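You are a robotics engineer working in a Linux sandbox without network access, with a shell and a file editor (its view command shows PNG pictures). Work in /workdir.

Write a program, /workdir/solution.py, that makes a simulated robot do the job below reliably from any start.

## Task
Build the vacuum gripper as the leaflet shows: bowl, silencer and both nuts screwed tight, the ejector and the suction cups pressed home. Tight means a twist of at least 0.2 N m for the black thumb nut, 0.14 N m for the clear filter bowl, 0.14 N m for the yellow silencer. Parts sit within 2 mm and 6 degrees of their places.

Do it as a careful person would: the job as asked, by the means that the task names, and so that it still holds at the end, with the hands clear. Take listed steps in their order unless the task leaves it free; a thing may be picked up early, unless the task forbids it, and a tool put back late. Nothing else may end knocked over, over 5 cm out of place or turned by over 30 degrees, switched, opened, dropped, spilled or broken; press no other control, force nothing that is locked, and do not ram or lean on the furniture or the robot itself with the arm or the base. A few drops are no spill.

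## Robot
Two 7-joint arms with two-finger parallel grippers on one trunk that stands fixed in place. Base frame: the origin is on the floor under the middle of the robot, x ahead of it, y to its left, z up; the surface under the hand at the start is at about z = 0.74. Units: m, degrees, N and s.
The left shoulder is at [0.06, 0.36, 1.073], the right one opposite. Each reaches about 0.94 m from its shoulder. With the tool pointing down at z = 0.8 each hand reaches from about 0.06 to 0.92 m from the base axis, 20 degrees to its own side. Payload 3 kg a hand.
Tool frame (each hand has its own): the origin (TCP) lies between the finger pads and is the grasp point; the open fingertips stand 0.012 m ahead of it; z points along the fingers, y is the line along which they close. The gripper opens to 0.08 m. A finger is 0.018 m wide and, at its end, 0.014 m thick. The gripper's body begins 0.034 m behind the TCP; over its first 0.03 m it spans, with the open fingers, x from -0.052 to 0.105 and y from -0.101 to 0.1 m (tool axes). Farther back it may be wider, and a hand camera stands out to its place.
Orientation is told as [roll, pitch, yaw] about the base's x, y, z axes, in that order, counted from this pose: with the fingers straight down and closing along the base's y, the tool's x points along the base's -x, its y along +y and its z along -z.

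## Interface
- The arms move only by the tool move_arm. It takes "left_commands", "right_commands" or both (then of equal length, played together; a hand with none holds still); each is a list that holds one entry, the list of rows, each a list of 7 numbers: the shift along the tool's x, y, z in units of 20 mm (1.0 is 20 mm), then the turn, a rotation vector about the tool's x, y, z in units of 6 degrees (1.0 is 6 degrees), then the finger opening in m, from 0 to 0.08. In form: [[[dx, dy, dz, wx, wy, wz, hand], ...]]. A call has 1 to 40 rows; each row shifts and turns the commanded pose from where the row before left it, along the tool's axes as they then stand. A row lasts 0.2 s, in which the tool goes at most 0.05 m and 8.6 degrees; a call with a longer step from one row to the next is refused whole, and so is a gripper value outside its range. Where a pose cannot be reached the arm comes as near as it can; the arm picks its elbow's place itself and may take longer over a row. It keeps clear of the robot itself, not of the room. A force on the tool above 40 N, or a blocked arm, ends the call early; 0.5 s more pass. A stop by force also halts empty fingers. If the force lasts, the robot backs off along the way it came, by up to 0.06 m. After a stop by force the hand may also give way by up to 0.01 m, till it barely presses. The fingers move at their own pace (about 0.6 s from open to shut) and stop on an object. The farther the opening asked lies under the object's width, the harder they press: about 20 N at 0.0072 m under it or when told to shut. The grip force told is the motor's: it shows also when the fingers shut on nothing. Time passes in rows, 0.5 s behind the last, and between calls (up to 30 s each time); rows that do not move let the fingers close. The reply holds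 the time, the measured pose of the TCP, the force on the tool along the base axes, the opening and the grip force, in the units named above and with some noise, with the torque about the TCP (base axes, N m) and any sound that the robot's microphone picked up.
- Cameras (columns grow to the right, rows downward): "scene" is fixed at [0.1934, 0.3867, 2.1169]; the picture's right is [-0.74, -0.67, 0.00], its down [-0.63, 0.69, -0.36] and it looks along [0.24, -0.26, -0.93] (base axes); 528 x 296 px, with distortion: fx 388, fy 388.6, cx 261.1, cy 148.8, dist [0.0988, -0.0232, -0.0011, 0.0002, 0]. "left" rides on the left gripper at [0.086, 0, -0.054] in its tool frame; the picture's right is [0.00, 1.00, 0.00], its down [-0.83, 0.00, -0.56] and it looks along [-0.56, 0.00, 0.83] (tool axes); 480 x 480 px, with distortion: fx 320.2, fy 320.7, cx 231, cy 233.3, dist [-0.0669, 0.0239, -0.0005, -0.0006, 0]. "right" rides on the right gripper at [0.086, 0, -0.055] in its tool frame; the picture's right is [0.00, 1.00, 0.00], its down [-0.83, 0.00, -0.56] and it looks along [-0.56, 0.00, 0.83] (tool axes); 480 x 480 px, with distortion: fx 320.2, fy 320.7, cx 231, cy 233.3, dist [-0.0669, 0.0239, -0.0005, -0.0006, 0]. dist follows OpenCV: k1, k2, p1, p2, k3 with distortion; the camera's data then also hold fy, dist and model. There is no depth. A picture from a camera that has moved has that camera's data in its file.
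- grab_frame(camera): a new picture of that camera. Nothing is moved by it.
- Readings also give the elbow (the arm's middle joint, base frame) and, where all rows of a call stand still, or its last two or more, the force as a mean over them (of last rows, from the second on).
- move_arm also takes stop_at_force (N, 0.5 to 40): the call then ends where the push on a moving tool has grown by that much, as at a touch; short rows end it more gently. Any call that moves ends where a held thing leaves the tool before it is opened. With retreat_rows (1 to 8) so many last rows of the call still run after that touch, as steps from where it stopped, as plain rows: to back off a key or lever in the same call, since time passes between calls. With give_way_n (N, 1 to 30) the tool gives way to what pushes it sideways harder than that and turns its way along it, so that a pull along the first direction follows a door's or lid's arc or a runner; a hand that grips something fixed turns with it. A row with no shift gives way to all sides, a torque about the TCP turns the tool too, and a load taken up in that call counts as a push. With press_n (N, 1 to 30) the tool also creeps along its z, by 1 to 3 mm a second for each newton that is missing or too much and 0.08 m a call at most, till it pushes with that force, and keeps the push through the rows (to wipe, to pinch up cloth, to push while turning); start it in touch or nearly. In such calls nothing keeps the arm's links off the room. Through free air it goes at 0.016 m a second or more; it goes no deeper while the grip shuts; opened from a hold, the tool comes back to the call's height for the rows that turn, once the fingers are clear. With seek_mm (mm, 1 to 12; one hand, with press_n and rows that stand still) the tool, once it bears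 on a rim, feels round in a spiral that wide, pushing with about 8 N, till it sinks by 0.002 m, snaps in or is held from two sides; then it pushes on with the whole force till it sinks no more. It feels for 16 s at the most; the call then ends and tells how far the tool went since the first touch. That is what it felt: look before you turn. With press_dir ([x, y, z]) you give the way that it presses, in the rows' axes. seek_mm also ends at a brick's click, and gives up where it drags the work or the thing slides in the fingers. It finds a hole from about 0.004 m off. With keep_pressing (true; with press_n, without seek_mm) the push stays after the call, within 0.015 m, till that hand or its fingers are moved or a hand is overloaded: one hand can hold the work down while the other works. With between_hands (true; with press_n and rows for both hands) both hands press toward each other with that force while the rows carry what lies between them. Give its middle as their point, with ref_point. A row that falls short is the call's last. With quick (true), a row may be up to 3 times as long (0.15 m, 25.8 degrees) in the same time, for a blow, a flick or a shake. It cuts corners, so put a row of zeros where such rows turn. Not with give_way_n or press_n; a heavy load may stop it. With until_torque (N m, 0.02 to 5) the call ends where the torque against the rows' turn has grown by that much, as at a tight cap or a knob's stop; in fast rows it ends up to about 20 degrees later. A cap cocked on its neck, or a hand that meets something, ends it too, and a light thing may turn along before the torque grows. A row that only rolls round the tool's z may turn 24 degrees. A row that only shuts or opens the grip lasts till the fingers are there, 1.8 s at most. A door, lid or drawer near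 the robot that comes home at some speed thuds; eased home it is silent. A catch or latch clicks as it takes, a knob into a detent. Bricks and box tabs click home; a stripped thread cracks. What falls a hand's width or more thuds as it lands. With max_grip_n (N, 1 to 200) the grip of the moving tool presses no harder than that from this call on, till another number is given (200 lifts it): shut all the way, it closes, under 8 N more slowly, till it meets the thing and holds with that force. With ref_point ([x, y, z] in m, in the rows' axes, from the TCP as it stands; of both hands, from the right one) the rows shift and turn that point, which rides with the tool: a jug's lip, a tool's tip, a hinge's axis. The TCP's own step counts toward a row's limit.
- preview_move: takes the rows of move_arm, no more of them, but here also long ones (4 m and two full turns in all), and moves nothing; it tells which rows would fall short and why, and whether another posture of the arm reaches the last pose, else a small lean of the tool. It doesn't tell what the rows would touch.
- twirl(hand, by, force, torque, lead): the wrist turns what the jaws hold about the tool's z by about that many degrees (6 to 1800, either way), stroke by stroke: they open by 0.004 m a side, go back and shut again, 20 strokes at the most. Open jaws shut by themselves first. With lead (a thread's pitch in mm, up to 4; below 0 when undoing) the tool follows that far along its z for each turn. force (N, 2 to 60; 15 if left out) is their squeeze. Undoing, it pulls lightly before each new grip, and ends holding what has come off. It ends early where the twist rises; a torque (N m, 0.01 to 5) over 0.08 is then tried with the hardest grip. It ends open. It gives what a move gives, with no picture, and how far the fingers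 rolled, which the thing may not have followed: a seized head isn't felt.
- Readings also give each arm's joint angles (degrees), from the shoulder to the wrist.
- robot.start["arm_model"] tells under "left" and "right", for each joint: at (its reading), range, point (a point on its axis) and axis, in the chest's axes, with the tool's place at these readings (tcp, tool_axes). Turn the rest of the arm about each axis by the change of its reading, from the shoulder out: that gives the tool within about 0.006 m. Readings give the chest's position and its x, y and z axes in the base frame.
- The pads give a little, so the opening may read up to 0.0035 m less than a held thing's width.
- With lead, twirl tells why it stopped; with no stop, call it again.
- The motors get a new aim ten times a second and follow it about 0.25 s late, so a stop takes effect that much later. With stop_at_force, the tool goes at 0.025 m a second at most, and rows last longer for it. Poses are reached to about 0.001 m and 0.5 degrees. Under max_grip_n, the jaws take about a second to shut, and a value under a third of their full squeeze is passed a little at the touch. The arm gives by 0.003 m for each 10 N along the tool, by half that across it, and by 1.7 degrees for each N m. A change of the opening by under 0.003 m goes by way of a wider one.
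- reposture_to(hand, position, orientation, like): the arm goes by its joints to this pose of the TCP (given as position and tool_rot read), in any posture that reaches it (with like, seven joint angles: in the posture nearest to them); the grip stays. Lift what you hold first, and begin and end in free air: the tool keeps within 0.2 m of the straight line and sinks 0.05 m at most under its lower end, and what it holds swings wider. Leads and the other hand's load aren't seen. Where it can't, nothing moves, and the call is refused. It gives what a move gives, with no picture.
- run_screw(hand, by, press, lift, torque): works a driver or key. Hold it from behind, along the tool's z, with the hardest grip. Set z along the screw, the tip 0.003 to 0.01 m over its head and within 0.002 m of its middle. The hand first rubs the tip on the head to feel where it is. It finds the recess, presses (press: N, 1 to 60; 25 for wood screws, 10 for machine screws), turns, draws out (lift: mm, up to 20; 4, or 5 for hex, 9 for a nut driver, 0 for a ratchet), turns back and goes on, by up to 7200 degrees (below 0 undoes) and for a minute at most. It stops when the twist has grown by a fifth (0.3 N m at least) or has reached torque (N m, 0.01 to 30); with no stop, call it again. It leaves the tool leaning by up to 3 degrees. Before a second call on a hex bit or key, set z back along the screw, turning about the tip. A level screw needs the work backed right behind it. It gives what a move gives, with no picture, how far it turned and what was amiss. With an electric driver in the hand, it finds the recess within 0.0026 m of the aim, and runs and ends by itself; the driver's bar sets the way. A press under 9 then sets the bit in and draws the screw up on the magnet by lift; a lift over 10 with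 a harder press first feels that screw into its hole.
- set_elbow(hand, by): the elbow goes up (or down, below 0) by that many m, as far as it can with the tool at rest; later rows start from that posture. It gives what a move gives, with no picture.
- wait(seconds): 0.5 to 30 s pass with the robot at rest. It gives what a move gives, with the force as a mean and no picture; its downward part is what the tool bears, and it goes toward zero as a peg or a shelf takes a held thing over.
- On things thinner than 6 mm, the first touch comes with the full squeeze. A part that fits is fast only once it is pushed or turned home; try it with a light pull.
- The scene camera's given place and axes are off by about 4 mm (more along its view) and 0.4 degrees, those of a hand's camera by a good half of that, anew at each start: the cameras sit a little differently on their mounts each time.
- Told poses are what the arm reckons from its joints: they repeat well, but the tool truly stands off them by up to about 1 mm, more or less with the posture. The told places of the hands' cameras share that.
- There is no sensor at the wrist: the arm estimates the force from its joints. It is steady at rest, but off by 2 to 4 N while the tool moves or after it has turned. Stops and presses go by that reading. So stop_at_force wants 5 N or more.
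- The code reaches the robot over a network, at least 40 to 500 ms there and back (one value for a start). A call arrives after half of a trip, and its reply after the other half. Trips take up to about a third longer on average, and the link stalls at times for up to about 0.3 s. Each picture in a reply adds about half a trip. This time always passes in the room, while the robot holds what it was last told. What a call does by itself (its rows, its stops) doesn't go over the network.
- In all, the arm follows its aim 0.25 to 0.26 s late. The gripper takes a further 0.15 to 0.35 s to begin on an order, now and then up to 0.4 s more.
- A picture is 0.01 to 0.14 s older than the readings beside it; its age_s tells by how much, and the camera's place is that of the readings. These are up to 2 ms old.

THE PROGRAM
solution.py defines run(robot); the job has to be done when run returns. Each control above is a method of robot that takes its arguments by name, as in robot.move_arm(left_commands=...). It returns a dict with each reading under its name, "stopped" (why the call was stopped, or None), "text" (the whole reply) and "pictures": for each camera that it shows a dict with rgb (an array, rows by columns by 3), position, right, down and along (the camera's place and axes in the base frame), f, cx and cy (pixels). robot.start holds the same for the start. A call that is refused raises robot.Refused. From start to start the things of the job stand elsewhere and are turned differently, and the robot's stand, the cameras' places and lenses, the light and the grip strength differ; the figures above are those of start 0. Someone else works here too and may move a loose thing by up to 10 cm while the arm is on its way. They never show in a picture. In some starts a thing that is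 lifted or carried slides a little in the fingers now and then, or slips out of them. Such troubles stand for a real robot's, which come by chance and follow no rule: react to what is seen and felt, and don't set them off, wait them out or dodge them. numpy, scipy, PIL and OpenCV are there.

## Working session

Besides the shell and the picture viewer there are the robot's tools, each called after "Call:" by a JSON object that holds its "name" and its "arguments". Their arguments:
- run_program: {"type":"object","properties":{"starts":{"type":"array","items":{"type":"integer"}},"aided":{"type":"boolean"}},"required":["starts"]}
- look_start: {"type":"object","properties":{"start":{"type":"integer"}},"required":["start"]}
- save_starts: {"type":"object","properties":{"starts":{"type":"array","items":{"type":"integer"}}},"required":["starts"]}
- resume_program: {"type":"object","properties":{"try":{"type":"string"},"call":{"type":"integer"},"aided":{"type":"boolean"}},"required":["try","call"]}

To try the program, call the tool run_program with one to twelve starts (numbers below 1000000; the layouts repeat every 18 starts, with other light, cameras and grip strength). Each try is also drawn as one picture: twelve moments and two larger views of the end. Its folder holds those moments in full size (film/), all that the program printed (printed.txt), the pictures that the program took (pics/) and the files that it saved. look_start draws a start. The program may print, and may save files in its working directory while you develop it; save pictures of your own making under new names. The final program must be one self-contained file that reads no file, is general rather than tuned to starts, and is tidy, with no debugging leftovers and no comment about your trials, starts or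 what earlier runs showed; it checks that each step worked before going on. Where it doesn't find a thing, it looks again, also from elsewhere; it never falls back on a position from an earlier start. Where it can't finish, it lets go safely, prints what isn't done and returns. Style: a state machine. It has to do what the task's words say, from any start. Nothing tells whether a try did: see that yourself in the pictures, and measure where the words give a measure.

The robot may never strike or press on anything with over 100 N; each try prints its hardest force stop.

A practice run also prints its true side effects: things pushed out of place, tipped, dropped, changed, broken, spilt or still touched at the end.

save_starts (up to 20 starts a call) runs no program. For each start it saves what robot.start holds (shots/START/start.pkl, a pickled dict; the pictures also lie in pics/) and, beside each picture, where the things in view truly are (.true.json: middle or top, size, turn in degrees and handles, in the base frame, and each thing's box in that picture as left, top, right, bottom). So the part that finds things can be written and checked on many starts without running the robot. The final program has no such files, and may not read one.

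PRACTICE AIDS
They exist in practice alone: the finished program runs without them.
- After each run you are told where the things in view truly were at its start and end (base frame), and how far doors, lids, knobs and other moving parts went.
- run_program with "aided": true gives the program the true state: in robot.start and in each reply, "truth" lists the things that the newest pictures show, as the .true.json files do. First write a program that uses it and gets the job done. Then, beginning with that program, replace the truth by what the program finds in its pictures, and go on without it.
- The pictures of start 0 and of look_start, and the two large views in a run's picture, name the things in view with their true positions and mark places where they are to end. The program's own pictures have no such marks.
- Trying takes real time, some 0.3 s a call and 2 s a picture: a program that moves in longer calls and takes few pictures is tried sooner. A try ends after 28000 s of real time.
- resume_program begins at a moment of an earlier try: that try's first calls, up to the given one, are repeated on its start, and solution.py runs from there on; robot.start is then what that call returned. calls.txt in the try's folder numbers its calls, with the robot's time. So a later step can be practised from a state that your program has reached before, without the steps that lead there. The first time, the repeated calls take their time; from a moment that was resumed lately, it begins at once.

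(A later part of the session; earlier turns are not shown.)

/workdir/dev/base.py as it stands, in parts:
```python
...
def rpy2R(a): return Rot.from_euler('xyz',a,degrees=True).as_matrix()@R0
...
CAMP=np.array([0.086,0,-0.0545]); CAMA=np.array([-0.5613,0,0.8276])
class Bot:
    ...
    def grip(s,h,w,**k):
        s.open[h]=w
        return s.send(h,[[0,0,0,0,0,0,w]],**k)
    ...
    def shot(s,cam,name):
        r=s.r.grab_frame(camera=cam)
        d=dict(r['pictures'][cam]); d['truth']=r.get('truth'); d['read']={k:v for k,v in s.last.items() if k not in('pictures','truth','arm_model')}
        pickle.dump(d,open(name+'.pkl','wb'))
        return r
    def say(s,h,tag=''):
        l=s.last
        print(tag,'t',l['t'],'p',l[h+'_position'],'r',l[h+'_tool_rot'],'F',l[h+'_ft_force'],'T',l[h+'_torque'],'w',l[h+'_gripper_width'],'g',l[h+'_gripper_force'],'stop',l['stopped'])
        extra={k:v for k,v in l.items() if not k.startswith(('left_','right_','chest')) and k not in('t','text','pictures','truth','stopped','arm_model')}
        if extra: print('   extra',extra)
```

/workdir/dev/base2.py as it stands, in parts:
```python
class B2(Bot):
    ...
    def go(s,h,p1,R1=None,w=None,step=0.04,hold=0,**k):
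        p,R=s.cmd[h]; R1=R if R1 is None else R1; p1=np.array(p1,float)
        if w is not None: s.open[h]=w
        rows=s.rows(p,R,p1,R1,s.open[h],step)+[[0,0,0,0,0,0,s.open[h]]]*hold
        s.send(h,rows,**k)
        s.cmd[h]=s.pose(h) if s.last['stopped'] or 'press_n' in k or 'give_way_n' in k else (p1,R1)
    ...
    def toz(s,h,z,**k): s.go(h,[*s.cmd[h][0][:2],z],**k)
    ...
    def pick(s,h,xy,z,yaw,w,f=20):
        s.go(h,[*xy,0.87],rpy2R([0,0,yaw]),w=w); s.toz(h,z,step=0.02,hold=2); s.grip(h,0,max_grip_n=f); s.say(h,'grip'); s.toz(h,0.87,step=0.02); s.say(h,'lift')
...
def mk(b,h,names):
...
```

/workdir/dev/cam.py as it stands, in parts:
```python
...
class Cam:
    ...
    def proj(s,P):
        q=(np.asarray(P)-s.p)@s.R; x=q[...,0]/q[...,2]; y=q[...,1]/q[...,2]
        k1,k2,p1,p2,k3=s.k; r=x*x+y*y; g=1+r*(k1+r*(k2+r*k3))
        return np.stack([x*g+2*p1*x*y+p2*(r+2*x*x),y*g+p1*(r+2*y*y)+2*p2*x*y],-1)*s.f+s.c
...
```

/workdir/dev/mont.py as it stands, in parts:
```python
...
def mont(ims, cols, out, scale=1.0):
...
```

Call:
{"name": "run_program", "arguments": {"starts": [27,28,29,30,31,32,33,34,35], "aided": true}}

```text
start 27: the program ran to its end; ended at 17 s after 18 calls; force stops 0; side effects: none; picture: runs/014_start27/film.png
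truly, at the start (base frame, m): silver gripper body middle [0.599, 0.138, 0.766], turned -117.0 degrees; red cross bar middle [0.517, 0.448, 0.753], turned 45.0 degrees; red cross bar middle [0.77, 0.407, 0.753], turned -12.0 degrees; white filter element middle [0.755, 0.055, 0.764], turned 168.0 degrees; black thumb nut middle [0.635, 0.469, 0.748], turned -17.0 degrees; black thumb nut middle [0.661, 0.302, 0.748], turned -72.0 degrees; blue suction cup middle [0.435, -0.227, 0.752], turned -32.0 degrees; blue suction cup middle [0.377, -0.081, 0.752], turned -76.0 degrees; blue suction cup middle [0.58, -0.188, 0.752], turned -52.0 degrees; blue suction cup middle [0.658, -0.041, 0.752], turned 24.0 degrees; clear filter bowl middle [0.721, 0.236, 0.758], turned -25.0 degrees; yellow silencer middle [0.742, -0.209, 0.763], turned 143.0 degrees; black cartridge stand middle [0.555, -0.06, 0.749], turned -90.0 degrees; leaflet middle [0.892, 0.052, 0.873], turned -88.0 degrees
truly, at the end (base frame, m): silver gripper body middle [0.599, 0.138, 0.766], turned -117.0 degrees; red cross bar middle [0.517, 0.448, 0.753], turned 45.0 degrees; red cross bar middle [0.77, 0.407, 0.753], turned -12.0 degrees; white filter element middle [0.755, 0.055, 0.764], turned 168.0 degrees; black thumb nut middle [0.635, 0.469, 0.748], turned -17.0 degrees; black thumb nut middle [0.661, 0.302, 0.748], turned -72.0 degrees; blue suction cup middle [0.435, -0.227, 0.752], turned -32.0 degrees; blue suction cup middle [0.377, -0.081, 0.752], turned -76.0 degrees; blue suction cup middle [0.58, -0.188, 0.752], turned -52.0 degrees; blue suction cup middle [0.658, -0.041, 0.752], turned 24.0 degrees; red ejector cartridge middle [0.426, 0.051, 0.764], turned -156.0 degrees; clear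 filter bowl middle [0.721, 0.236, 0.758], turned -25.0 degrees; yellow silencer middle [0.742, -0.209, 0.763], turned 143.0 degrees; black cartridge stand middle [0.555, -0.06, 0.749], turned -90.0 degrees

start 28: the program ran to its end; ended at 19 s after 18 calls; force stops 0; side effects: none; picture: runs/014_start28/film.png
truly, at the start (base frame, m): silver gripper body middle [0.628, 0.233, 0.766], turned 172.0 degrees; red cross bar middle [0.613, 0.409, 0.753], turned 25.0 degrees; red cross bar middle [0.418, 0.38, 0.753], turned 111.0 degrees; white filter element middle [0.576, 0.133, 0.764], turned -91.0 degrees; black thumb nut middle [0.681, 0.032, 0.748], turned -92.0 degrees; black thumb nut middle [0.606, 0.535, 0.748], turned -18.0 degrees; blue suction cup middle [0.452, -0.076, 0.752], turned -160.0 degrees; blue suction cup middle [0.65, 0.125, 0.752], turned 55.0 degrees; blue suction cup middle [0.722, -0.223, 0.752], turned 69.0 degrees; blue suction cup middle [0.606, -0.202, 0.752], turned 121.0 degrees; red ejector cartridge middle [0.58, -0.12, 0.764], turned 80.0 degrees; clear filter bowl middle [0.654, -0.32, 0.758], turned 67.0 degrees; yellow silencer middle [0.695, -0.141, 0.763], turned 63.0 degrees; black cartridge stand middle [0.555, -0.06, 0.749], turned -90.0 degrees
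truly, at the end (base frame, m): silver gripper body middle [0.628, 0.233, 0.766], turned 172.0 degrees; red cross bar middle [0.613, 0.409, 0.753], turned 25.0 degrees; red cross bar middle [0.418, 0.38, 0.753], turned 111.0 degrees; white filter element middle [0.576, 0.133, 0.764], turned -91.0 degrees; black thumb nut middle [0.681, 0.032, 0.748], turned -92.0 degrees; black thumb nut middle [0.606, 0.535, 0.748], turned -18.0 degrees; blue suction cup middle [0.452, -0.076, 0.752], turned -160.0 degrees; blue suction cup middle [0.65, 0.125, 0.752], turned 55.0 degrees; blue suction cup middle [0.722, -0.223, 0.752], turned 69.0 degrees; blue suction cup middle [0.606, -0.202, 0.752], turned 121.0 degrees; red ejector cartridge middle [0.58, -0.12, 0.764], turned 80.0 degrees; clear filter bowl middle [0.654, -0.32, 0.758], turned 67.0 degrees; yellow silencer middle [0.695, -0.141, 0.763], turned 63.0 degrees; black cartridge stand middle [0.555, -0.06, 0.749], turned -90.0 degrees

start 29: the program ran to its end; ended at 18 s after 18 calls; force stops 0; side effects: none; picture: runs/014_start29/film.png
truly, at the start (base frame, m): silver gripper body middle [0.599, 0.109, 0.766], turned -82.0 degrees; red cross bar middle [0.533, 0.301, 0.753], turned -52.0 degrees; red cross bar middle [0.414, 0.147, 0.753], turned 45.0 degrees; white filter element middle [0.445, 0.008, 0.764], turned 35.0 degrees; black thumb nut middle [0.671, 0.359, 0.748], turned -37.0 degrees; black thumb nut middle [0.701, 0.508, 0.748], turned -77.0 degrees; blue suction cup middle [0.358, -0.144, 0.752], turned 88.0 degrees; blue suction cup middle [0.51, -0.249, 0.752], turned -138.0 degrees; blue suction cup middle [0.698, -0.077, 0.752], turned -81.0 degrees;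 blue suction cup middle [0.452, -0.056, 0.752], turned 109.0 degrees; red ejector cartridge middle [0.739, -0.064, 0.764], turned -179.0 degrees; clear filter bowl middle [0.648, -0.146, 0.758], turned -59.0 degrees; yellow silencer middle [0.499, -0.132, 0.763], turned 100.0 degrees; leaflet middle [0.908, 0.142, 0.873], turned -88.0 degrees; black cartridge stand middle [0.555, -0.06, 0.749], turned -90.0 degrees
truly, at the end (base frame, m): silver gripper body middle [0.599, 0.109, 0.766], turned -82.0 degrees; red cross bar middle [0.533, 0.301, 0.753], turned -52.0 degrees; red cross bar middle [0.414, 0.147, 0.753], turned 45.0 degrees; white filter element middle [0.445, 0.008, 0.764], turned 35.0 degrees; black thumb nut middle [0.671, 0.359, 0.748], turned -37.0 degrees; black thumb nut middle [0.701, 0.508, 0.748], turned -77.0 degrees; blue suction cup middle [0.358, -0.144, 0.752], turned 88.0 degrees; blue suction cup middle [0.51, -0.249, 0.752], turned -138.0 degrees; blue suction cup middle [0.698, -0.077, 0.752], turned -81.0 degrees; blue suction cup middle [0.452, -0.056, 0.752], turned 109.0 degrees; red ejector cartridge middle [0.739, -0.064, 0.764], turned -179.0 degrees; clear filter bowl middle [0.648, -0.146, 0.758], turned -59.0 degrees; yellow silencer middle [0.499, -0.132, 0.763], turned 100.0 degrees; black cartridge stand middle [0.555, -0.06, 0.749], turned -90.0 degrees

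start 30: the program ran to its end; ended at 16 s after 18 calls; force stops 0; side effects: none; picture: runs/014_start30/film.png
truly, at the start (base frame, m): silver gripper body middle [0.619, 0.036, 0.766], turned -84.0 degrees; red cross bar middle [0.638, 0.18, 0.753], turned 101.0 degrees; red cross bar middle [0.445, 0.303, 0.753], turned 67.0 degrees; white filter element middle [0.713, -0.213, 0.764], turned 15.0 degrees; black thumb nut middle [0.709, 0.366, 0.748], turned 6.0 degrees; black thumb nut middle [0.51, 0.07, 0.748], turned -10.0 degrees; blue suction cup middle [0.429, 0.136, 0.752], turned -66.0 degrees; blue suction cup middle [0.466, 0.008, 0.752], turned 42.0 degrees; blue suction cup middle [0.545, -0.177, 0.752], turned -85.0 degrees; blue suction cup middle [0.464, -0.081, 0.752], turned 10.0 degrees; red ejector cartridge middle [0.703, 0.02, 0.764], turned 105.0 degrees; clear filter bowl middle [0.644, -0.327, 0.758], turned 36.0 degrees; yellow silencer middle [0.503, -0.304, 0.763], turned 146.0 degrees; black cartridge stand middle [0.555, -0.11, 0.749], turned -90.0 degrees
truly, at the end (base frame, m): silver gripper body middle [0.619, 0.036, 0.766], turned -84.0 degrees; red cross bar middle [0.638, 0.18, 0.753], turned 101.0 degrees; red cross bar middle [0.445, 0.303, 0.753], turned 67.0 degrees; white filter element middle [0.713, -0.213, 0.764], turned 15.0 degrees; black thumb nut middle [0.709, 0.366, 0.748], turned 6.0 degrees; black thumb nut middle [0.51, 0.07, 0.748], turned -10.0 degrees; blue suction cup middle [0.429, 0.136, 0.752], turned -66.0 degrees; blue suction cup middle [0.466, 0.008, 0.752], turned 42.0 degrees; blue suction cup middle [0.545, -0.177, 0.752], turned -85.0 degrees; blue suction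 cup middle [0.464, -0.081, 0.752], turned 10.0 degrees; red ejector cartridge middle [0.703, 0.02, 0.764], turned 105.0 degrees; clear filter bowl middle [0.644, -0.327, 0.758], turned 36.0 degrees; yellow silencer middle [0.503, -0.304, 0.763], turned 146.0 degrees; black cartridge stand middle [0.555, -0.11, 0.749], turned -90.0 degrees

start 31: the program ran to its end; ended at 19 s after 18 calls; force stops 0; side effects: none; picture: runs/014_start31/film.png
truly, at the start (base frame, m): silver gripper body middle [0.554, 0.174, 0.766], turned -150.0 degrees; red cross bar middle [0.416, 0.335, 0.753], turned -89.0 degrees; red cross bar middle [0.684, 0.459, 0.753], turned 21.0 degrees; white filter element middle [0.598, -0.155, 0.764], turned -84.0 degrees; black thumb nut middle [0.751, 0.171, 0.748], turned 132.0 degrees; black thumb nut middle [0.685, 0.309, 0.748], turned -14.0 degrees; blue suction cup middle [0.749, 0.008, 0.752], turned -94.0 degrees; blue suction cup middle [0.413, 0.083, 0.752], turned -108.0 degrees; blue suction cup middle [0.6, -0.236, 0.752], turned 127.0 degrees; blue suction cup middle [0.775, -0.172, 0.752], turned 103.0 degrees; red ejector cartridge middle [0.65, -0.037, 0.764], turned -5.0 degrees; clear filter bowl middle [0.673, 0.012, 0.758], turned -70.0 degrees; yellow silencer middle [0.544, -0.161, 0.763], turned 87.0 degrees; black cartridge stand middle [0.555, -0.06, 0.749], turned -90.0 degrees; leaflet middle [0.896, 0.111, 0.873], turned -94.0 degrees
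truly, at the end (base frame, m): silver gripper body middle [0.554, 0.174, 0.766], turned -150.0 degrees; red cross bar middle [0.416, 0.335, 0.753], turned -89.0 degrees; red cross bar middle [0.684, 0.459, 0.753], turned 21.0 degrees; white filter element middle [0.598, -0.155, 0.764], turned -84.0 degrees; black thumb nut middle [0.751, 0.171, 0.748], turned 132.0 degrees; black thumb nut middle [0.685, 0.309, 0.748], turned -14.0 degrees; blue suction cup middle [0.749, 0.008, 0.752], turned -94.0 degrees; blue suction cup middle [0.413, 0.083, 0.752], turned -108.0 degrees; blue suction cup middle [0.6, -0.236, 0.752], turned 127.0 degrees; blue suction cup middle [0.775, -0.172, 0.752], turned 103.0 degrees; red ejector cartridge middle [0.65, -0.037, 0.764], turned -5.0 degrees; clear filter bowl middle [0.673, 0.012, 0.758], turned -70.0 degrees; yellow silencer middle [0.544, -0.161, 0.763], turned 87.0 degrees; black cartridge stand middle [0.555, -0.06, 0.749], turned -90.0 degrees

start 32: the program ran to its end; ended at 17 s after 18 calls; force stops 0; side effects: none; picture: runs/014_start32/film.png
truly, at the start (base frame, m): silver gripper body middle [0.623, 0.136, 0.766], turned -80.0 degrees; red cross bar middle [0.543, 0.298, 0.753], turned -85.0 degrees; red cross bar middle [0.395, 0.18, 0.753], turned 99.0 degrees; white filter element middle [0.746, 0.143, 0.764], turned -66.0 degrees; black thumb nut middle [0.706, 0.306, 0.748], turned 154.0 degrees; black thumb nut middle [0.663, 0.378, 0.748], turned 115.0 degrees; blue suction cup middle [0.462, -0.182, 0.752], turned -31.0 degrees; blue suction cup middle [0.428, 0.12, 0.752], turned 43.0 degrees; blue suction cup middle [0.564, -0.176, 0.752], turned -14.0 degrees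; blue suction cup middle [0.819, -0.091, 0.752], turned -160.0 degrees; red ejector cartridge middle [0.525, 0.104, 0.764], turned -53.0 degrees; clear filter bowl middle [0.759, -0.031, 0.758], turned 125.0 degrees; yellow silencer middle [0.737, 0.226, 0.763], turned -99.0 degrees; black cartridge stand middle [0.555, -0.06, 0.749], turned -90.0 degrees; leaflet middle [0.898, 0.173, 0.873], turned -90.0 degrees
truly, at the end (base frame, m): silver gripper body middle [0.623, 0.136, 0.766], turned -80.0 degrees; red cross bar middle [0.543, 0.298, 0.753], turned -85.0 degrees; red cross bar middle [0.395, 0.18, 0.753], turned 99.0 degrees; white filter element middle [0.746, 0.143, 0.764], turned -66.0 degrees; black thumb nut middle [0.706, 0.306, 0.748], turned 154.0 degrees; black thumb nut middle [0.663, 0.378, 0.748], turned 115.0 degrees; blue suction cup middle [0.462, -0.182, 0.752], turned -31.0 degrees; blue suction cup middle [0.428, 0.12, 0.752], turned 43.0 degrees; blue suction cup middle [0.564, -0.176, 0.752], turned -14.0 degrees; blue suction cup middle [0.819, -0.091, 0.752], turned -160.0 degrees; red ejector cartridge middle [0.525, 0.104, 0.764], turned -53.0 degrees; clear filter bowl middle [0.759, -0.031, 0.758], turned 125.0 degrees; yellow silencer middle [0.737, 0.226, 0.763], turned -99.0 degrees; black cartridge stand middle [0.555, -0.06, 0.749], turned -90.0 degrees

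start 33: the program ran to its end; ended at 23 s after 18 calls; force stops 0; side effects: none; picture: runs/014_start33/film.png
truly, at the start (base frame, m): silver gripper body middle [0.446, 0.112, 0.766], turned -77.0 degrees; red cross bar middle [0.682, 0.384, 0.753], turned 56.0 degrees; red cross bar middle [0.504, 0.365, 0.753], turned 163.0 degrees; white filter element middle [0.651, -0.181, 0.764], turned -146.0 degrees; black thumb nut middle [0.678, 0.468, 0.748], turned 47.0 degrees; black thumb nut middle [0.642, 0.191, 0.748], turned 111.0 degrees; blue suction cup middle [0.703, -0.044, 0.752], turned -158.0 degrees; blue suction cup middle [0.406, -0.032, 0.752], turned 30.0 degrees; blue suction cup middle [0.457, -0.134, 0.752], turned 158.0 degrees; blue suction cup middle [0.707, -0.116, 0.752], turned 160.0 degrees; red ejector cartridge middle [0.683, 0.109, 0.764], turned 91.0 degrees; clear filter bowl middle [0.488, -0.275, 0.758], turned 96.0 degrees; yellow silencer middle [0.588, -0.14, 0.763], turned 15.0 degrees; black cartridge stand middle [0.555, -0.06, 0.749], turned -90.0 degrees; leaflet middle [0.903, 0.114, 0.873], turned -90.0 degrees
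truly, at the end (base frame, m): silver gripper body middle [0.446, 0.112, 0.766], turned -77.0 degrees; red cross bar middle [0.682, 0.384, 0.753], turned 56.0 degrees; red cross bar middle [0.504, 0.365, 0.753], turned 163.0 degrees; white filter element middle [0.651, -0.181, 0.764], turned -146.0 degrees; black thumb nut middle [0.678, 0.468, 0.748], turned 47.0 degrees; black thumb nut middle [0.642, 0.191, 0.748], turned 111.0 degrees; blue suction cup middle [0.703, -0.044, 0.752], turned -158.0 degrees; blue suction cup middle [0.406, -0.032, 0.752], turned 30.0 degrees; blue suction cup middle [0.457, -0.134, 0.752], turned 158.0 degrees; blue suction cup middle [0.707, -0.116, 0.752], turned 160.0 degrees; red ejector cartridge middle [0.683, 0.109, 0.764], turned 91.0 degrees; clear filter bowl middle [0.488, -0.275, 0.758], turned 96.0 degrees; yellow silencer middle [0.588, -0.14, 0.763], turned 15.0 degrees; black cartridge stand middle [0.555, -0.06, 0.749], turned -90.0 degrees

start 34: the program ran to its end; ended at 22 s after 18 calls; force stops 0; side effects: none; picture: runs/014_start34/film.png
truly, at the start (base frame, m): silver gripper body middle [0.673, 0.263, 0.766], turned -4.0 degrees; red cross bar middle [0.653, -0.027, 0.753], turned -176.0 degrees; red cross bar middle [0.443, -0.028, 0.753], turned -158.0 degrees; white filter element middle [0.639, -0.376, 0.764], turned 86.0 degrees; black thumb nut middle [0.51, 0.165, 0.748], turned -161.0 degrees; black thumb nut middle [0.384, 0.258, 0.748], turned -107.0 degrees; blue suction cup middle [0.563, -0.268, 0.752], turned -6.0 degrees; blue suction cup middle [0.596, -0.056, 0.752], turned -158.0 degrees; blue suction cup middle [0.455, -0.214, 0.752], turned 41.0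 degrees; blue suction cup middle [0.648, -0.142, 0.752], turned -52.0 degrees; red ejector cartridge middle [0.537, -0.026, 0.764], turned 159.0 degrees; clear filter bowl middle [0.754, -0.132, 0.758], turned 178.0 degrees; yellow silencer middle [0.685, -0.319, 0.763], turned 130.0 degrees; black cartridge stand middle [0.555, -0.16, 0.749], turned -90.0 degrees; leaflet middle [0.894, -0.019, 0.873], turned -91.0 degrees
truly, at the end (base frame, m): silver gripper body middle [0.673, 0.263, 0.766], turned -4.0 degrees; red cross bar middle [0.653, -0.027, 0.753], turned -176.0 degrees; red cross bar middle [0.443, -0.028, 0.753], turned -158.0 degrees; white filter element middle [0.639, -0.376, 0.764], turned 86.0 degrees; black thumb nut middle [0.51, 0.165, 0.748], turned -161.0 degrees; black thumb nut middle [0.384, 0.258, 0.748], turned -107.0 degrees; blue suction cup middle [0.563, -0.268, 0.752], turned -6.0 degrees; blue suction cup middle [0.596, -0.056, 0.752], turned -158.0 degrees; blue suction cup middle [0.455, -0.214, 0.752], turned 41.0 degrees; blue suction cup middle [0.648, -0.142, 0.752], turned -52.0 degrees; red ejector cartridge middle [0.537, -0.026, 0.764], turned 159.0 degrees; clear filter bowl middle [0.754, -0.132, 0.758], turned 178.0 degrees; yellow silencer middle [0.685, -0.319, 0.763], turned 130.0 degrees; black cartridge stand middle [0.555, -0.16, 0.749], turned -90.0 degrees

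start 35: the program ran to its end; ended at 17 s after 18 calls; force stops 0; side effects: none; picture: runs/014_start35/film.png
truly, at the start (base frame, m): silver gripper body middle [0.587, 0.108, 0.766], turned -98.0 degrees; red cross bar middle [0.53, 0.472, 0.753], turned 82.0 degrees; red cross bar middle [0.694, 0.314, 0.753], turned -172.0 degrees; white filter element middle [0.46, 0.12, 0.764], turned 71.0 degrees; black thumb nut middle [0.383, 0.402, 0.748], turned 174.0 degrees; black thumb nut middle [0.57, 0.388, 0.748], turned 55.0 degrees; blue suction cup middle [0.464, -0.053, 0.752], turned -58.0 degrees; blue suction cup middle [0.417, 0.117, 0.752], turned -10.0 degrees; blue suction cup middle [0.669, -0.284, 0.752], turned -86.0 degrees; blue suction cup middle [0.526, -0.335, 0.752], turned 108.0 degrees; red ejector cartridge middle [0.698, 0.067, 0.764], turned 69.0 degrees; clear filter bowl middle [0.684, 0.198, 0.758], turned 126.0 degrees; yellow silencer middle [0.656, -0.132, 0.763], turned 27.0 degrees; black cartridge stand middle [0.555, -0.06, 0.749], turned -90.0 degrees; leaflet middle [0.899, 0.113, 0.873], turned -91.0 degrees
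truly, at the end (base frame, m): silver gripper body middle [0.587, 0.108, 0.766], turned -98.0 degrees; red cross bar middle [0.53, 0.472, 0.753], turned 82.0 degrees; red cross bar middle [0.694, 0.314, 0.753], turned -172.0 degrees; white filter element middle [0.46, 0.12, 0.764], turned 71.0 degrees; black thumb nut middle [0.383, 0.402, 0.748], turned 174.0 degrees; black thumb nut middle [0.57, 0.388, 0.748], turned 55.0 degrees; blue suction cup middle [0.464, -0.053, 0.752], turned -58.0 degrees; blue suction cup middle [0.417, 0.117, 0.752], turned -10.0 degrees; blue suction cup middle [0.669, -0.284, 0.752], turned -86.0 degrees; blue suction cup middle [0.526, -0.335, 0.752], turned 108.0 degrees; red ejector cartridge middle [0.698, 0.067, 0.764], turned 69.0 degrees; yellow silencer middle [0.656, -0.132, 0.763], turned 27.0 degrees; black cartridge stand middle [0.555, -0.06, 0.749], turned -90.0 degrees
```

```bash
cd /workdir && cat > dev/layouts.py <<'E'
import pickle,glob,json,numpy as np,cv2
L={}
for s in range(18,36):
    d=glob.glob(f'runs/01[34]_start{s}')[0]; things=[]
    srcs=[pickle.load(open(f,'rb'))['truth'] for f in sorted(glob.glob(d+'/s*.pkl'))]
    for f in glob.glob(f'shots/{s-18}/pics/*.true.json'):
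        j=json.load(open(f)); srcs.append(j if isinstance(j,list) else j.get('things') or list(j.values())[0])
    for tr in srcs:
        for t in tr:
            if not any(t['name']==u['name'] and np.linalg.norm(np.subtract(t['centre'],u['centre']))<0.01 for u in things): things.append(t)
    L[s-18]=things; print(s,len(things),[ (t['centre'],t['yaw']) for t in things if t['name']=='leaflet'])
pickle.dump(L,open('dev/layouts.pkl','wb'))
import sys; sys.path.insert(0,'dev'); from mont import mont
ims=[]
for k,things in L.items():
    S=380; im=np.full((300,400,3),235,np.uint8)
    px=lambda p:(int((0.6-p[1])*S),int((1.05-p[0])*S))
    def rect(t,a,b,col,dx=0):
        y=np.radians(t['yaw']); R=np.array([[np.cos(y),-np.sin(y)],[np.sin(y),np.cos(y)]])
        cv2.fillPoly(im,[np.array([px(t['centre'][:2]+R@[i*a/2,j*b/2]) for i,j in((1,1),(1,-1),(-1,-1),(-1,1))])],col)
    for t in things:
        n=t['name']
        if 'body' in n: rect(t,.12,.096,(160,160,160)); rect(t,.184,.04,(110,110,110))
        elif 'bar' in n: rect(t,.02,.14,(0,0,200))
        elif 'stand' in n: rect(t,*t['size'][:2],(0,0,0))
        elif 'leaf' in n: rect(t,*t['size'][:2],(255,255,255))
        else: cv2.circle(im,px(t['centre']),int(t['size'][0]/2*S+1),{'white':(255,0,255),'black':(0,0,0),'blue':(255,80,0),'red':(0,0,255),'clear':(200,200,0),'yellow':(0,200,230)}[n.split()[0]],-1)
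    cv2.circle(im,px((0.06,-0.36)),int(.78*S),(0,160,0)); cv2.circle(im,px((0.06,0.36)),int(.78*S),(0,160,0))
    cv2.putText(im,str(k),(5,20),0,0.7,(0,0,0),2); cv2.rectangle(im,(0,0),(399,299),(0,0,0)); ims.append(im)
mont(ims,4,'view/a.png')
E
python dev/layouts.py; python -c "
import pickle,sys,numpy as np
sys.path.insert(0,'dev'); from mont import mont
mont([np.ascontiguousarray(pickle.load(open(f'runs/013_start25/s{i}{h}.pkl','rb'))['rgb'][::-1,::-1,::-1]) for i in range(6) for h in 'lr'],4,'view/b.png',0.85)"
```

```text
18 15 [([0.881, 0.168, 0.873], -92.0)]
19 15 [([0.951, 0.102, 0.873], -93.0)]
20 15 [([0.884, 0.109, 0.873], -83.0)]
21 15 [([0.892, 0.192, 0.873], -93.0)]
22 15 [([0.908, 0.146, 0.873], -92.0)]
23 15 [([1.043, -0.018, 0.873], -90.0)]
24 15 [([0.884, 0.033, 0.873], -85.0)]
25 15 [([0.958, 0.161, 0.873], -88.0)]
26 15 [([0.934, 0.221, 0.873], -84.0)]
27 15 [([0.892, 0.052, 0.873], -88.0)]
28 15 [([0.913, 0.046, 0.873], -91.0)]
29 15 [([0.908, 0.142, 0.873], -88.0)]
30 15 [([0.884, 0.023, 0.873], -82.0)]
31 15 [([0.896, 0.111, 0.873], -94.0)]
32 15 [([0.898, 0.173, 0.873], -90.0)]
33 15 [([0.903, 0.114, 0.873], -90.0)]
34 15 [([0.894, -0.019, 0.873], -91.0)]
35 15 [([0.899, 0.113, 0.873], -91.0)]
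```

View /workdir/view/a.png

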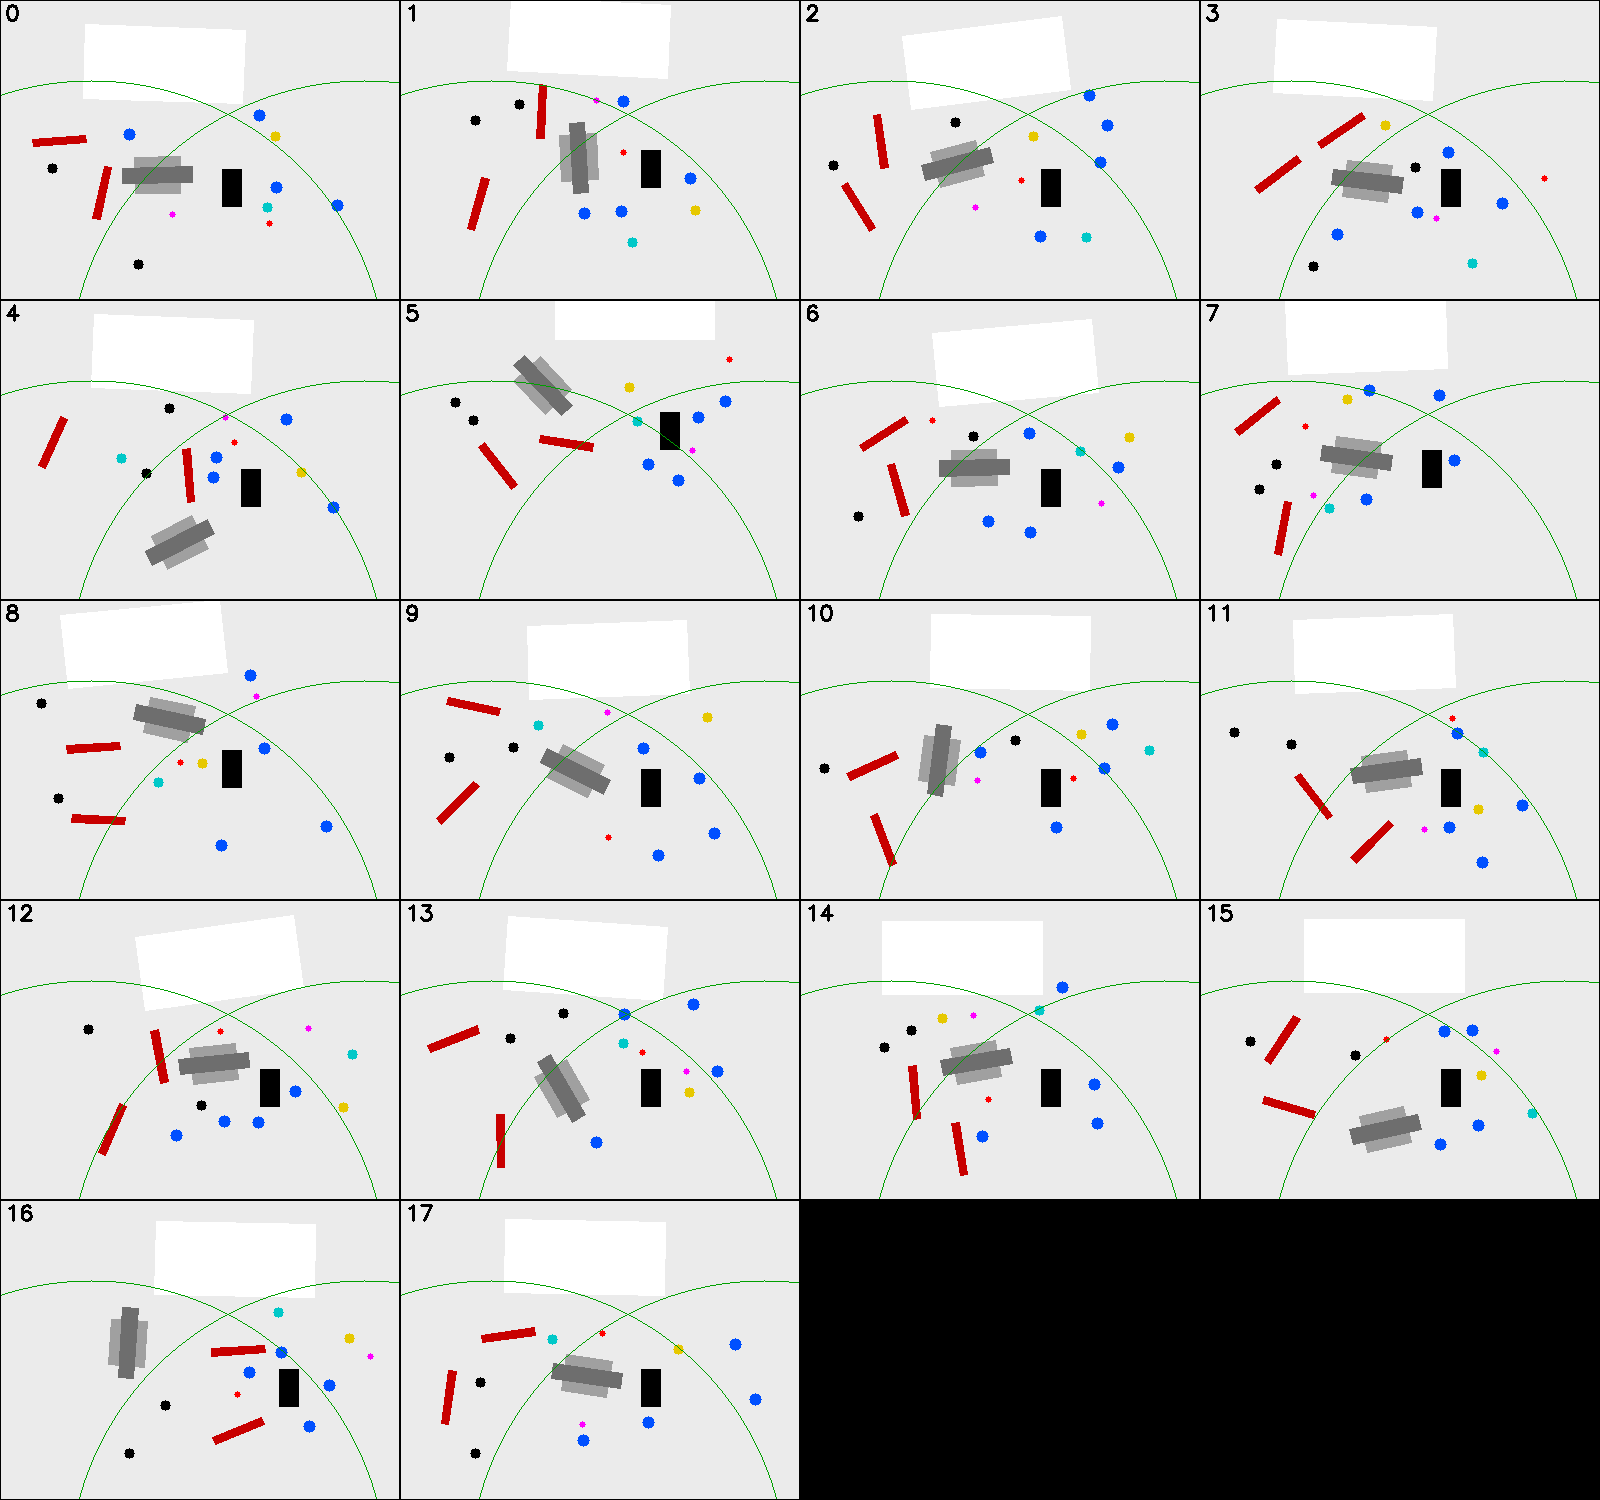

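View /workdir/view/b.png

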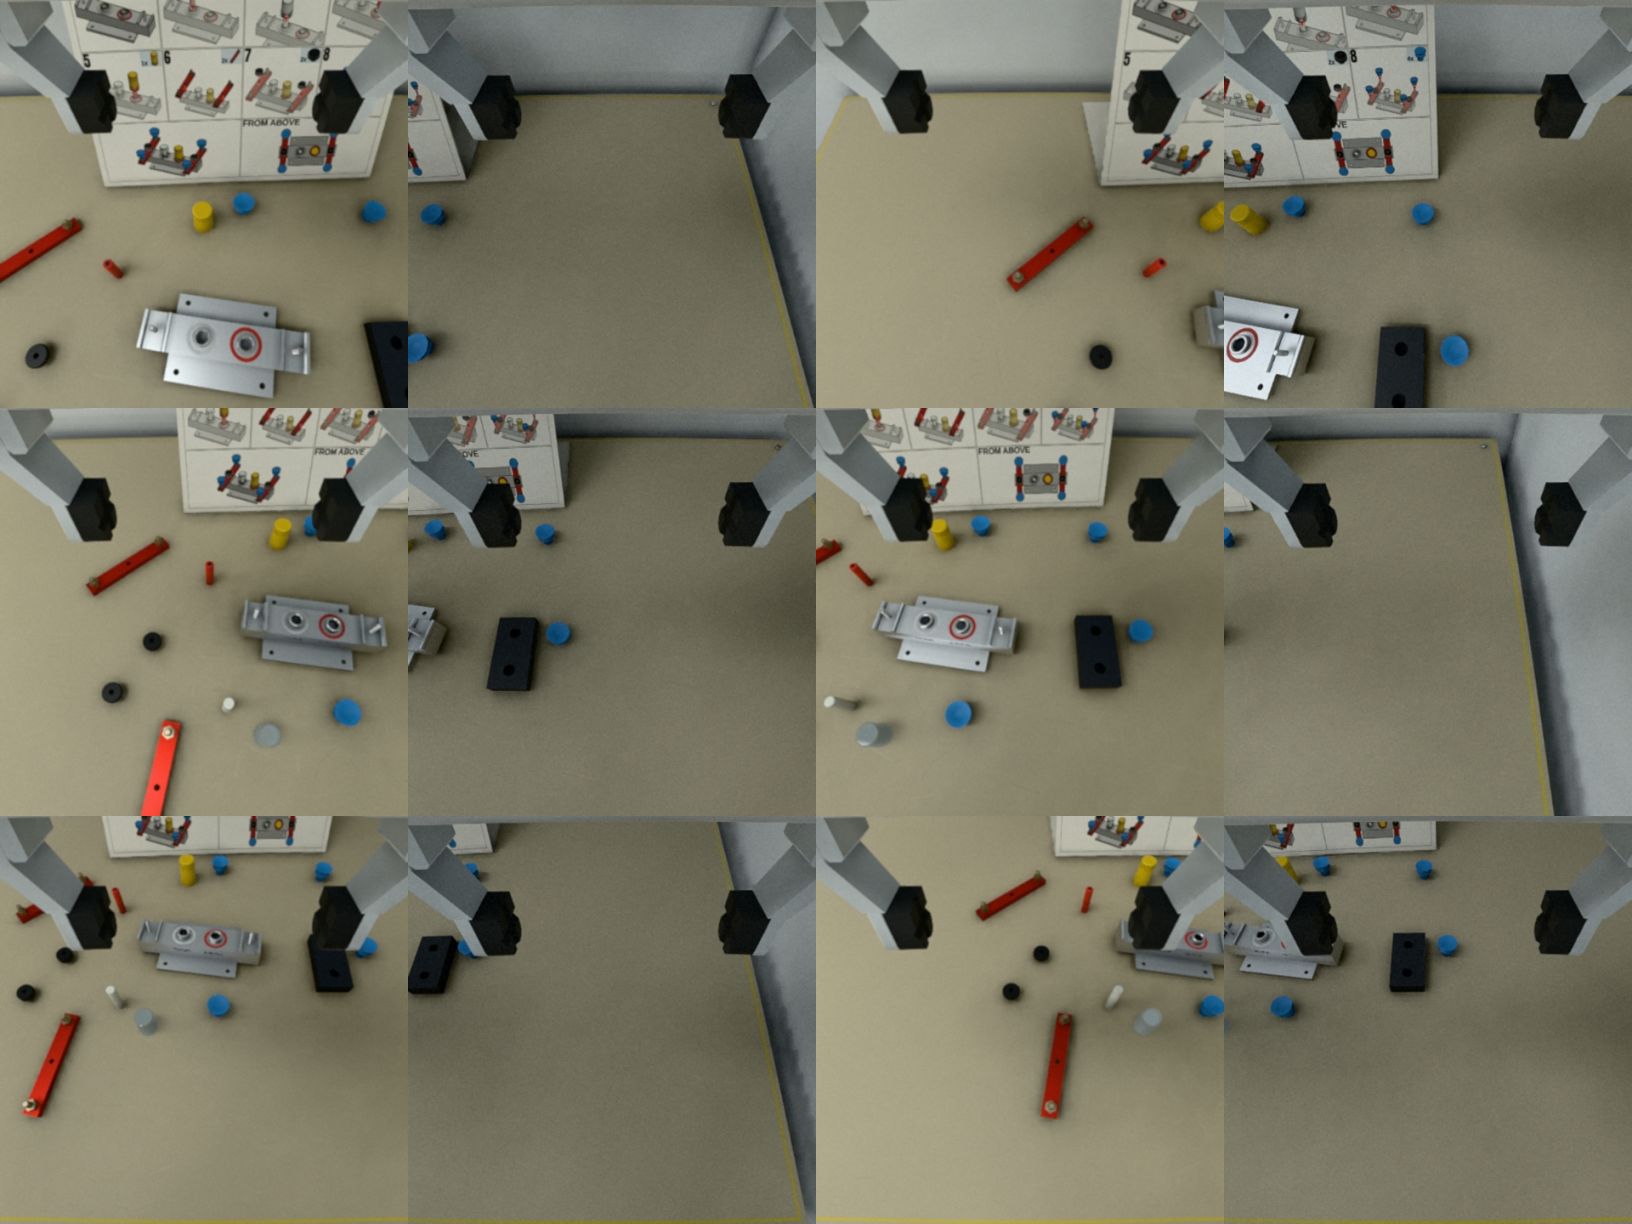

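```bash
cd /workdir && cat dev/base.py dev/base2.py > solution.py && cat >> solution.py <<'E'
def run(robot):
    b=B2(robot)
    b.go('right',[0.5,-0.12,0.88],w=0.026)
    R=Rot.from_euler('x',-50,degrees=True).as_matrix()@rpy2R([0,0,-90])
    b.go('left',np.array([0.5,0.2,1.02])-R@CAMP,R,hold=2); b.say('left')
    for i,y in enumerate((0,45,90,-90)):
        b.go('right',[0.5,-0.12,0.88],rpy2R([0,0,y]),hold=2); b.shot('left','hand%d'%i)
    b.go('left',np.array([0.5,0.42,1.25])-R@CAMP,R,hold=2)
    b.go('right',[0.5,-0.12,0.88],rpy2R([0,0,0]),hold=2); b.shot('left','hand4')
    b.go('right',[0.45,-0.4,1.0])
    h='left'
    T=lambda n:[t for t in robot.start['truth'] if n in t['name']]
    st,roll=mk(b,h,'body')
    body=T('body')[0]
    b.go(h,[0.5,0.2,1.0],rpy2R([0,0,-90])); b.shot(h,'x')
    b.pick(h,body['centre'][:2],0.762,body['yaw'],0.07,f=200); st('lift')
    b.go(h,[0.36,0.03,0.83],rpy2R([0,0,-45])); st('moved'); b.toz(h,0.762,step=0.01); st('down'); b.grip(h,0.07); b.toz(h,0.9); st('end')
E
python -c "
import pickle
d=pickle.load(open('/workdir/shots/0/start.pkl','rb'))
print(d['arm_model'])
"
```

```text
{'left': {'at': [14.38, -3.8, 6.16, 128.51, 0.41, 55.38, 20.32], 'range': [[-164.0, 164.0], [-99.0, 99.0], [-164.0, 164.0], [6.0, 174.0], [-164.0, 164.0], [-33.0, 179.0], [-209.0, 119.0]], 'point': [[0.06, 0.36, 0.0], [0.06, 0.36, 0.0], [0.0397, 0.3652, 0.3153], [0.1168, 0.3363, 0.3207], [0.4567, 0.2102, 0.1697], [0.4567, 0.2102, 0.1697], [0.5391, 0.1798, 0.0626]], 'axis': [[0.0, 0.0, -1.0], [0.2484, 0.9687, 0.0], [0.0641, -0.0164, -0.9978], [0.3506, 0.9365, 0.0071], [-0.771, 0.2844, 0.5698], [0.3468, 0.9379, 0.0012], [0.0014, -0.0018, 1.0]], 'slides': [False, False, False, False, False, False, False], 'tcp': [0.539, 0.18, -0.0374], 'tool_axes': [[-1.0, -0.0004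, 0.0014], [-0.0004, 1.0, 0.0018], [-0.0014, 0.0018, -1.0]]}, 'right': {'at': [7.89, 7.17, 4.73, 110.25, -0.67, 62.62, 12.87], 'range': [[-164.0, 164.0], [-99.0, 99.0], [-164.0, 164.0], [6.0, 174.0], [-164.0, 164.0], [-33.0, 179.0], [-209.0, 119.0]], 'point': [[0.06, -0.36, 0.0], [0.06, -0.36, 0.0], [0.099, -0.3546, 0.3135], [0.1789, -0.3367, 0.3033], [0.5485, -0.2531, 0.1998], [0.5485, -0.2531, 0.1998], [0.6343, -0.2335, 0.0928]], 'axis': [[0.0, 0.0, 1.0], [-0.1373, 0.9905, 0.0], [0.1236, 0.0171, 0.9922], [-0.2178, 0.9759, 0.0103], [0.8655, 0.198, -0.4601], [-0.2231, 0.9748, -0.0002], [-0.0002, -0.0002, -1.0]], 'slides': [False, False, False, False, False, False, False], 'tcp': [0.6342, -0.2335, -0.0072], 'tool_axes': [[-1.0, -0.0003, 0.0002], [-0.0003, 1.0, -0.0002], [-0.0002, -0.0002, -1.0]]}}
```

Call:
{"name": "run_program", "arguments": {"starts": [0], "aided": true}}

```text
start 0: the program ran to its end; ended at 43 s after 24 calls; force stops 0; side effects: none; picture: runs/015_start0/film.png
truly, at the start (base frame, m): silver gripper body middle [0.589, 0.185, 0.766], turned -89.0 degrees; red cross bar middle [0.542, 0.331, 0.753], turned 78.0 degrees; red cross bar middle [0.679, 0.443, 0.753], turned -176.0 degrees; white filter element middle [0.485, 0.147, 0.764], turned 67.0 degrees; black thumb nut middle [0.606, 0.461, 0.748], turned 112.0 degrees; blue suction cup middle [0.508, -0.289, 0.752], turned 179.0 degrees; blue suction cup middle [0.696, 0.26, 0.752], turned -85.0 degrees; blue suction cup middle [0.747, -0.082, 0.752], turned 41.0 degrees; blue suction cup middle [0.557, -0.127, 0.752], turned -106.0 degrees; red ejector cartridge middle [0.463, -0.108, 0.764], turned 88.0 degrees; clear filter bowl middle [0.503, -0.104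, 0.758], turned -110.0 degrees; yellow silencer middle [0.69, -0.124, 0.763], turned -147.0 degrees; black cartridge stand middle [0.555, -0.01, 0.749], turned -90.0 degrees; leaflet middle [0.881, 0.168, 0.873], turned -92.0 degrees
truly, at the end (base frame, m): silver gripper body middle [0.36, 0.03, 0.766], turned -45.0 degrees; red cross bar middle [0.542, 0.331, 0.753], turned 78.0 degrees; red cross bar middle [0.679, 0.443, 0.753], turned -176.0 degrees; white filter element middle [0.485, 0.147, 0.764], turned 67.0 degrees; black thumb nut middle [0.606, 0.461, 0.748], turned 112.0 degrees; black thumb nut middle [0.354, 0.236, 0.748], turned -39.0 degrees; blue suction cup middle [0.508, -0.289, 0.752], turned 179.0 degrees; blue suction cup middle [0.696, 0.26, 0.752], turned -85.0 degrees; blue suction cup middle [0.747, -0.082, 0.752], turned 41.0 degrees; blue suction cup middle [0.557, -0.127, 0.752], turned -106.0 degrees; red ejector cartridge middle [0.463, -0.108, 0.764], turned 88.0 degrees; clear filter bowl middle [0.503, -0.104, 0.758], turned -110.0 degrees; yellow silencer middle [0.69, -0.124, 0.763], turned -147.0 degrees; black cartridge stand middle [0.555, -0.01, 0.749], turned -90.0 degrees
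 t 5.7 p [0.4998, 0.1024, 1.0509] r [0.2, -50.0, -90.0] F [-0.6, -0.5, 0.5] T [0.41, 0.03, 0.17] w 0.0799 g 0.0 stop None
   extra {"left joints allow a turn about the tool's z of": [90.0, -230.0]}
grip t 34.5 p [0.5886, 0.1855, 0.7617] r [-0.1, -0.1, -88.9] F [-0.5, -2.0, 4.3] T [0.62, 0.31, 0.16] w 0.04 g 19.9 stop None
   extra {"left joints allow a turn about the tool's z of": [180.0, -230.0]}
lift t 36.3 p [0.5883, 0.1856, 0.8697] r [-0.2, 0.0, -88.9] F [-1.8, -0.4, -5.0] T [0.24, -0.31, 0.29] w 0.04 g 20.2 stop None
   extra {"left joints allow a turn about the tool's z of": [180.0, -230.0]}
lift 36.3 [588.3 185.6 869.7] [-0.2, 0.0, -88.9] F [-1.8, -0.4, -5.0] T [0.24, -0.31, 0.29] 0.04 20.2 | body [0.588, 0.185, 0.875] y-89 t0  
moved 38.4 [359.5  30.3 829.2] [0.1, 0.1, -44.9] F [-0.4, -0.4, -5.8] T [0.2, -0.02, -0.01] 0.04 20.3 | body [0.36, 0.03, 0.834] y-45 t0  
down 40.5 [359.3  30.6 761.4] [0.0, 0.2, -45.1] F [-2.7, -0.7, -3.7] T [0.19, 0.11, 0.3] 0.04 20.4 | body [0.36, 0.03, 0.767] y-45 t0  
end 43.1 [359.3  30.4 899.7] [0.1, 0.0, -45.1] F [-0.2, -0.4, -0.7] T [0.22, -0.01, 0.18] 0.0699 0.0 | body [0.36, 0.03, 0.766] y-45 t0
```

```bash
cd /workdir && cat > /tmp/h.py <<'E'
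import pickle,sys,numpy as np,cv2
sys.path.insert(0,'dev'); from mont import mont; from cam import Cam; from base import rpy2R
ims=[]
for i in range(5):
    d=pickle.load(open(f'runs/015_start0/hand{i}.pkl','rb')); c=Cam(d); S=1.6
    im=cv2.resize(d['rgb'][:,:,::-1],None,fx=S,fy=S,interpolation=cv2.INTER_CUBIC)
    p=np.array(d['read']['right_position'])
    for x in range(-120,121,20):
        for z in range(0,301,20):
            u=(c.proj(p+[x/1000,0,z/1000])+.5)*S-.5
            cv2.circle(im,tuple(map(int,u.round())),2 if x%100==0 and z%100==0 else 1,(0,0,255) if x%100==0 or z%100==0 else (0,160,0),-1)
    ims.append(np.ascontiguousarray(im[::-1,::-1]))
mont([ims[0],ims[2],ims[3],ims[4]],2,'view/a.png')
E
python /tmp/h.py
```

```text
(no output)
```

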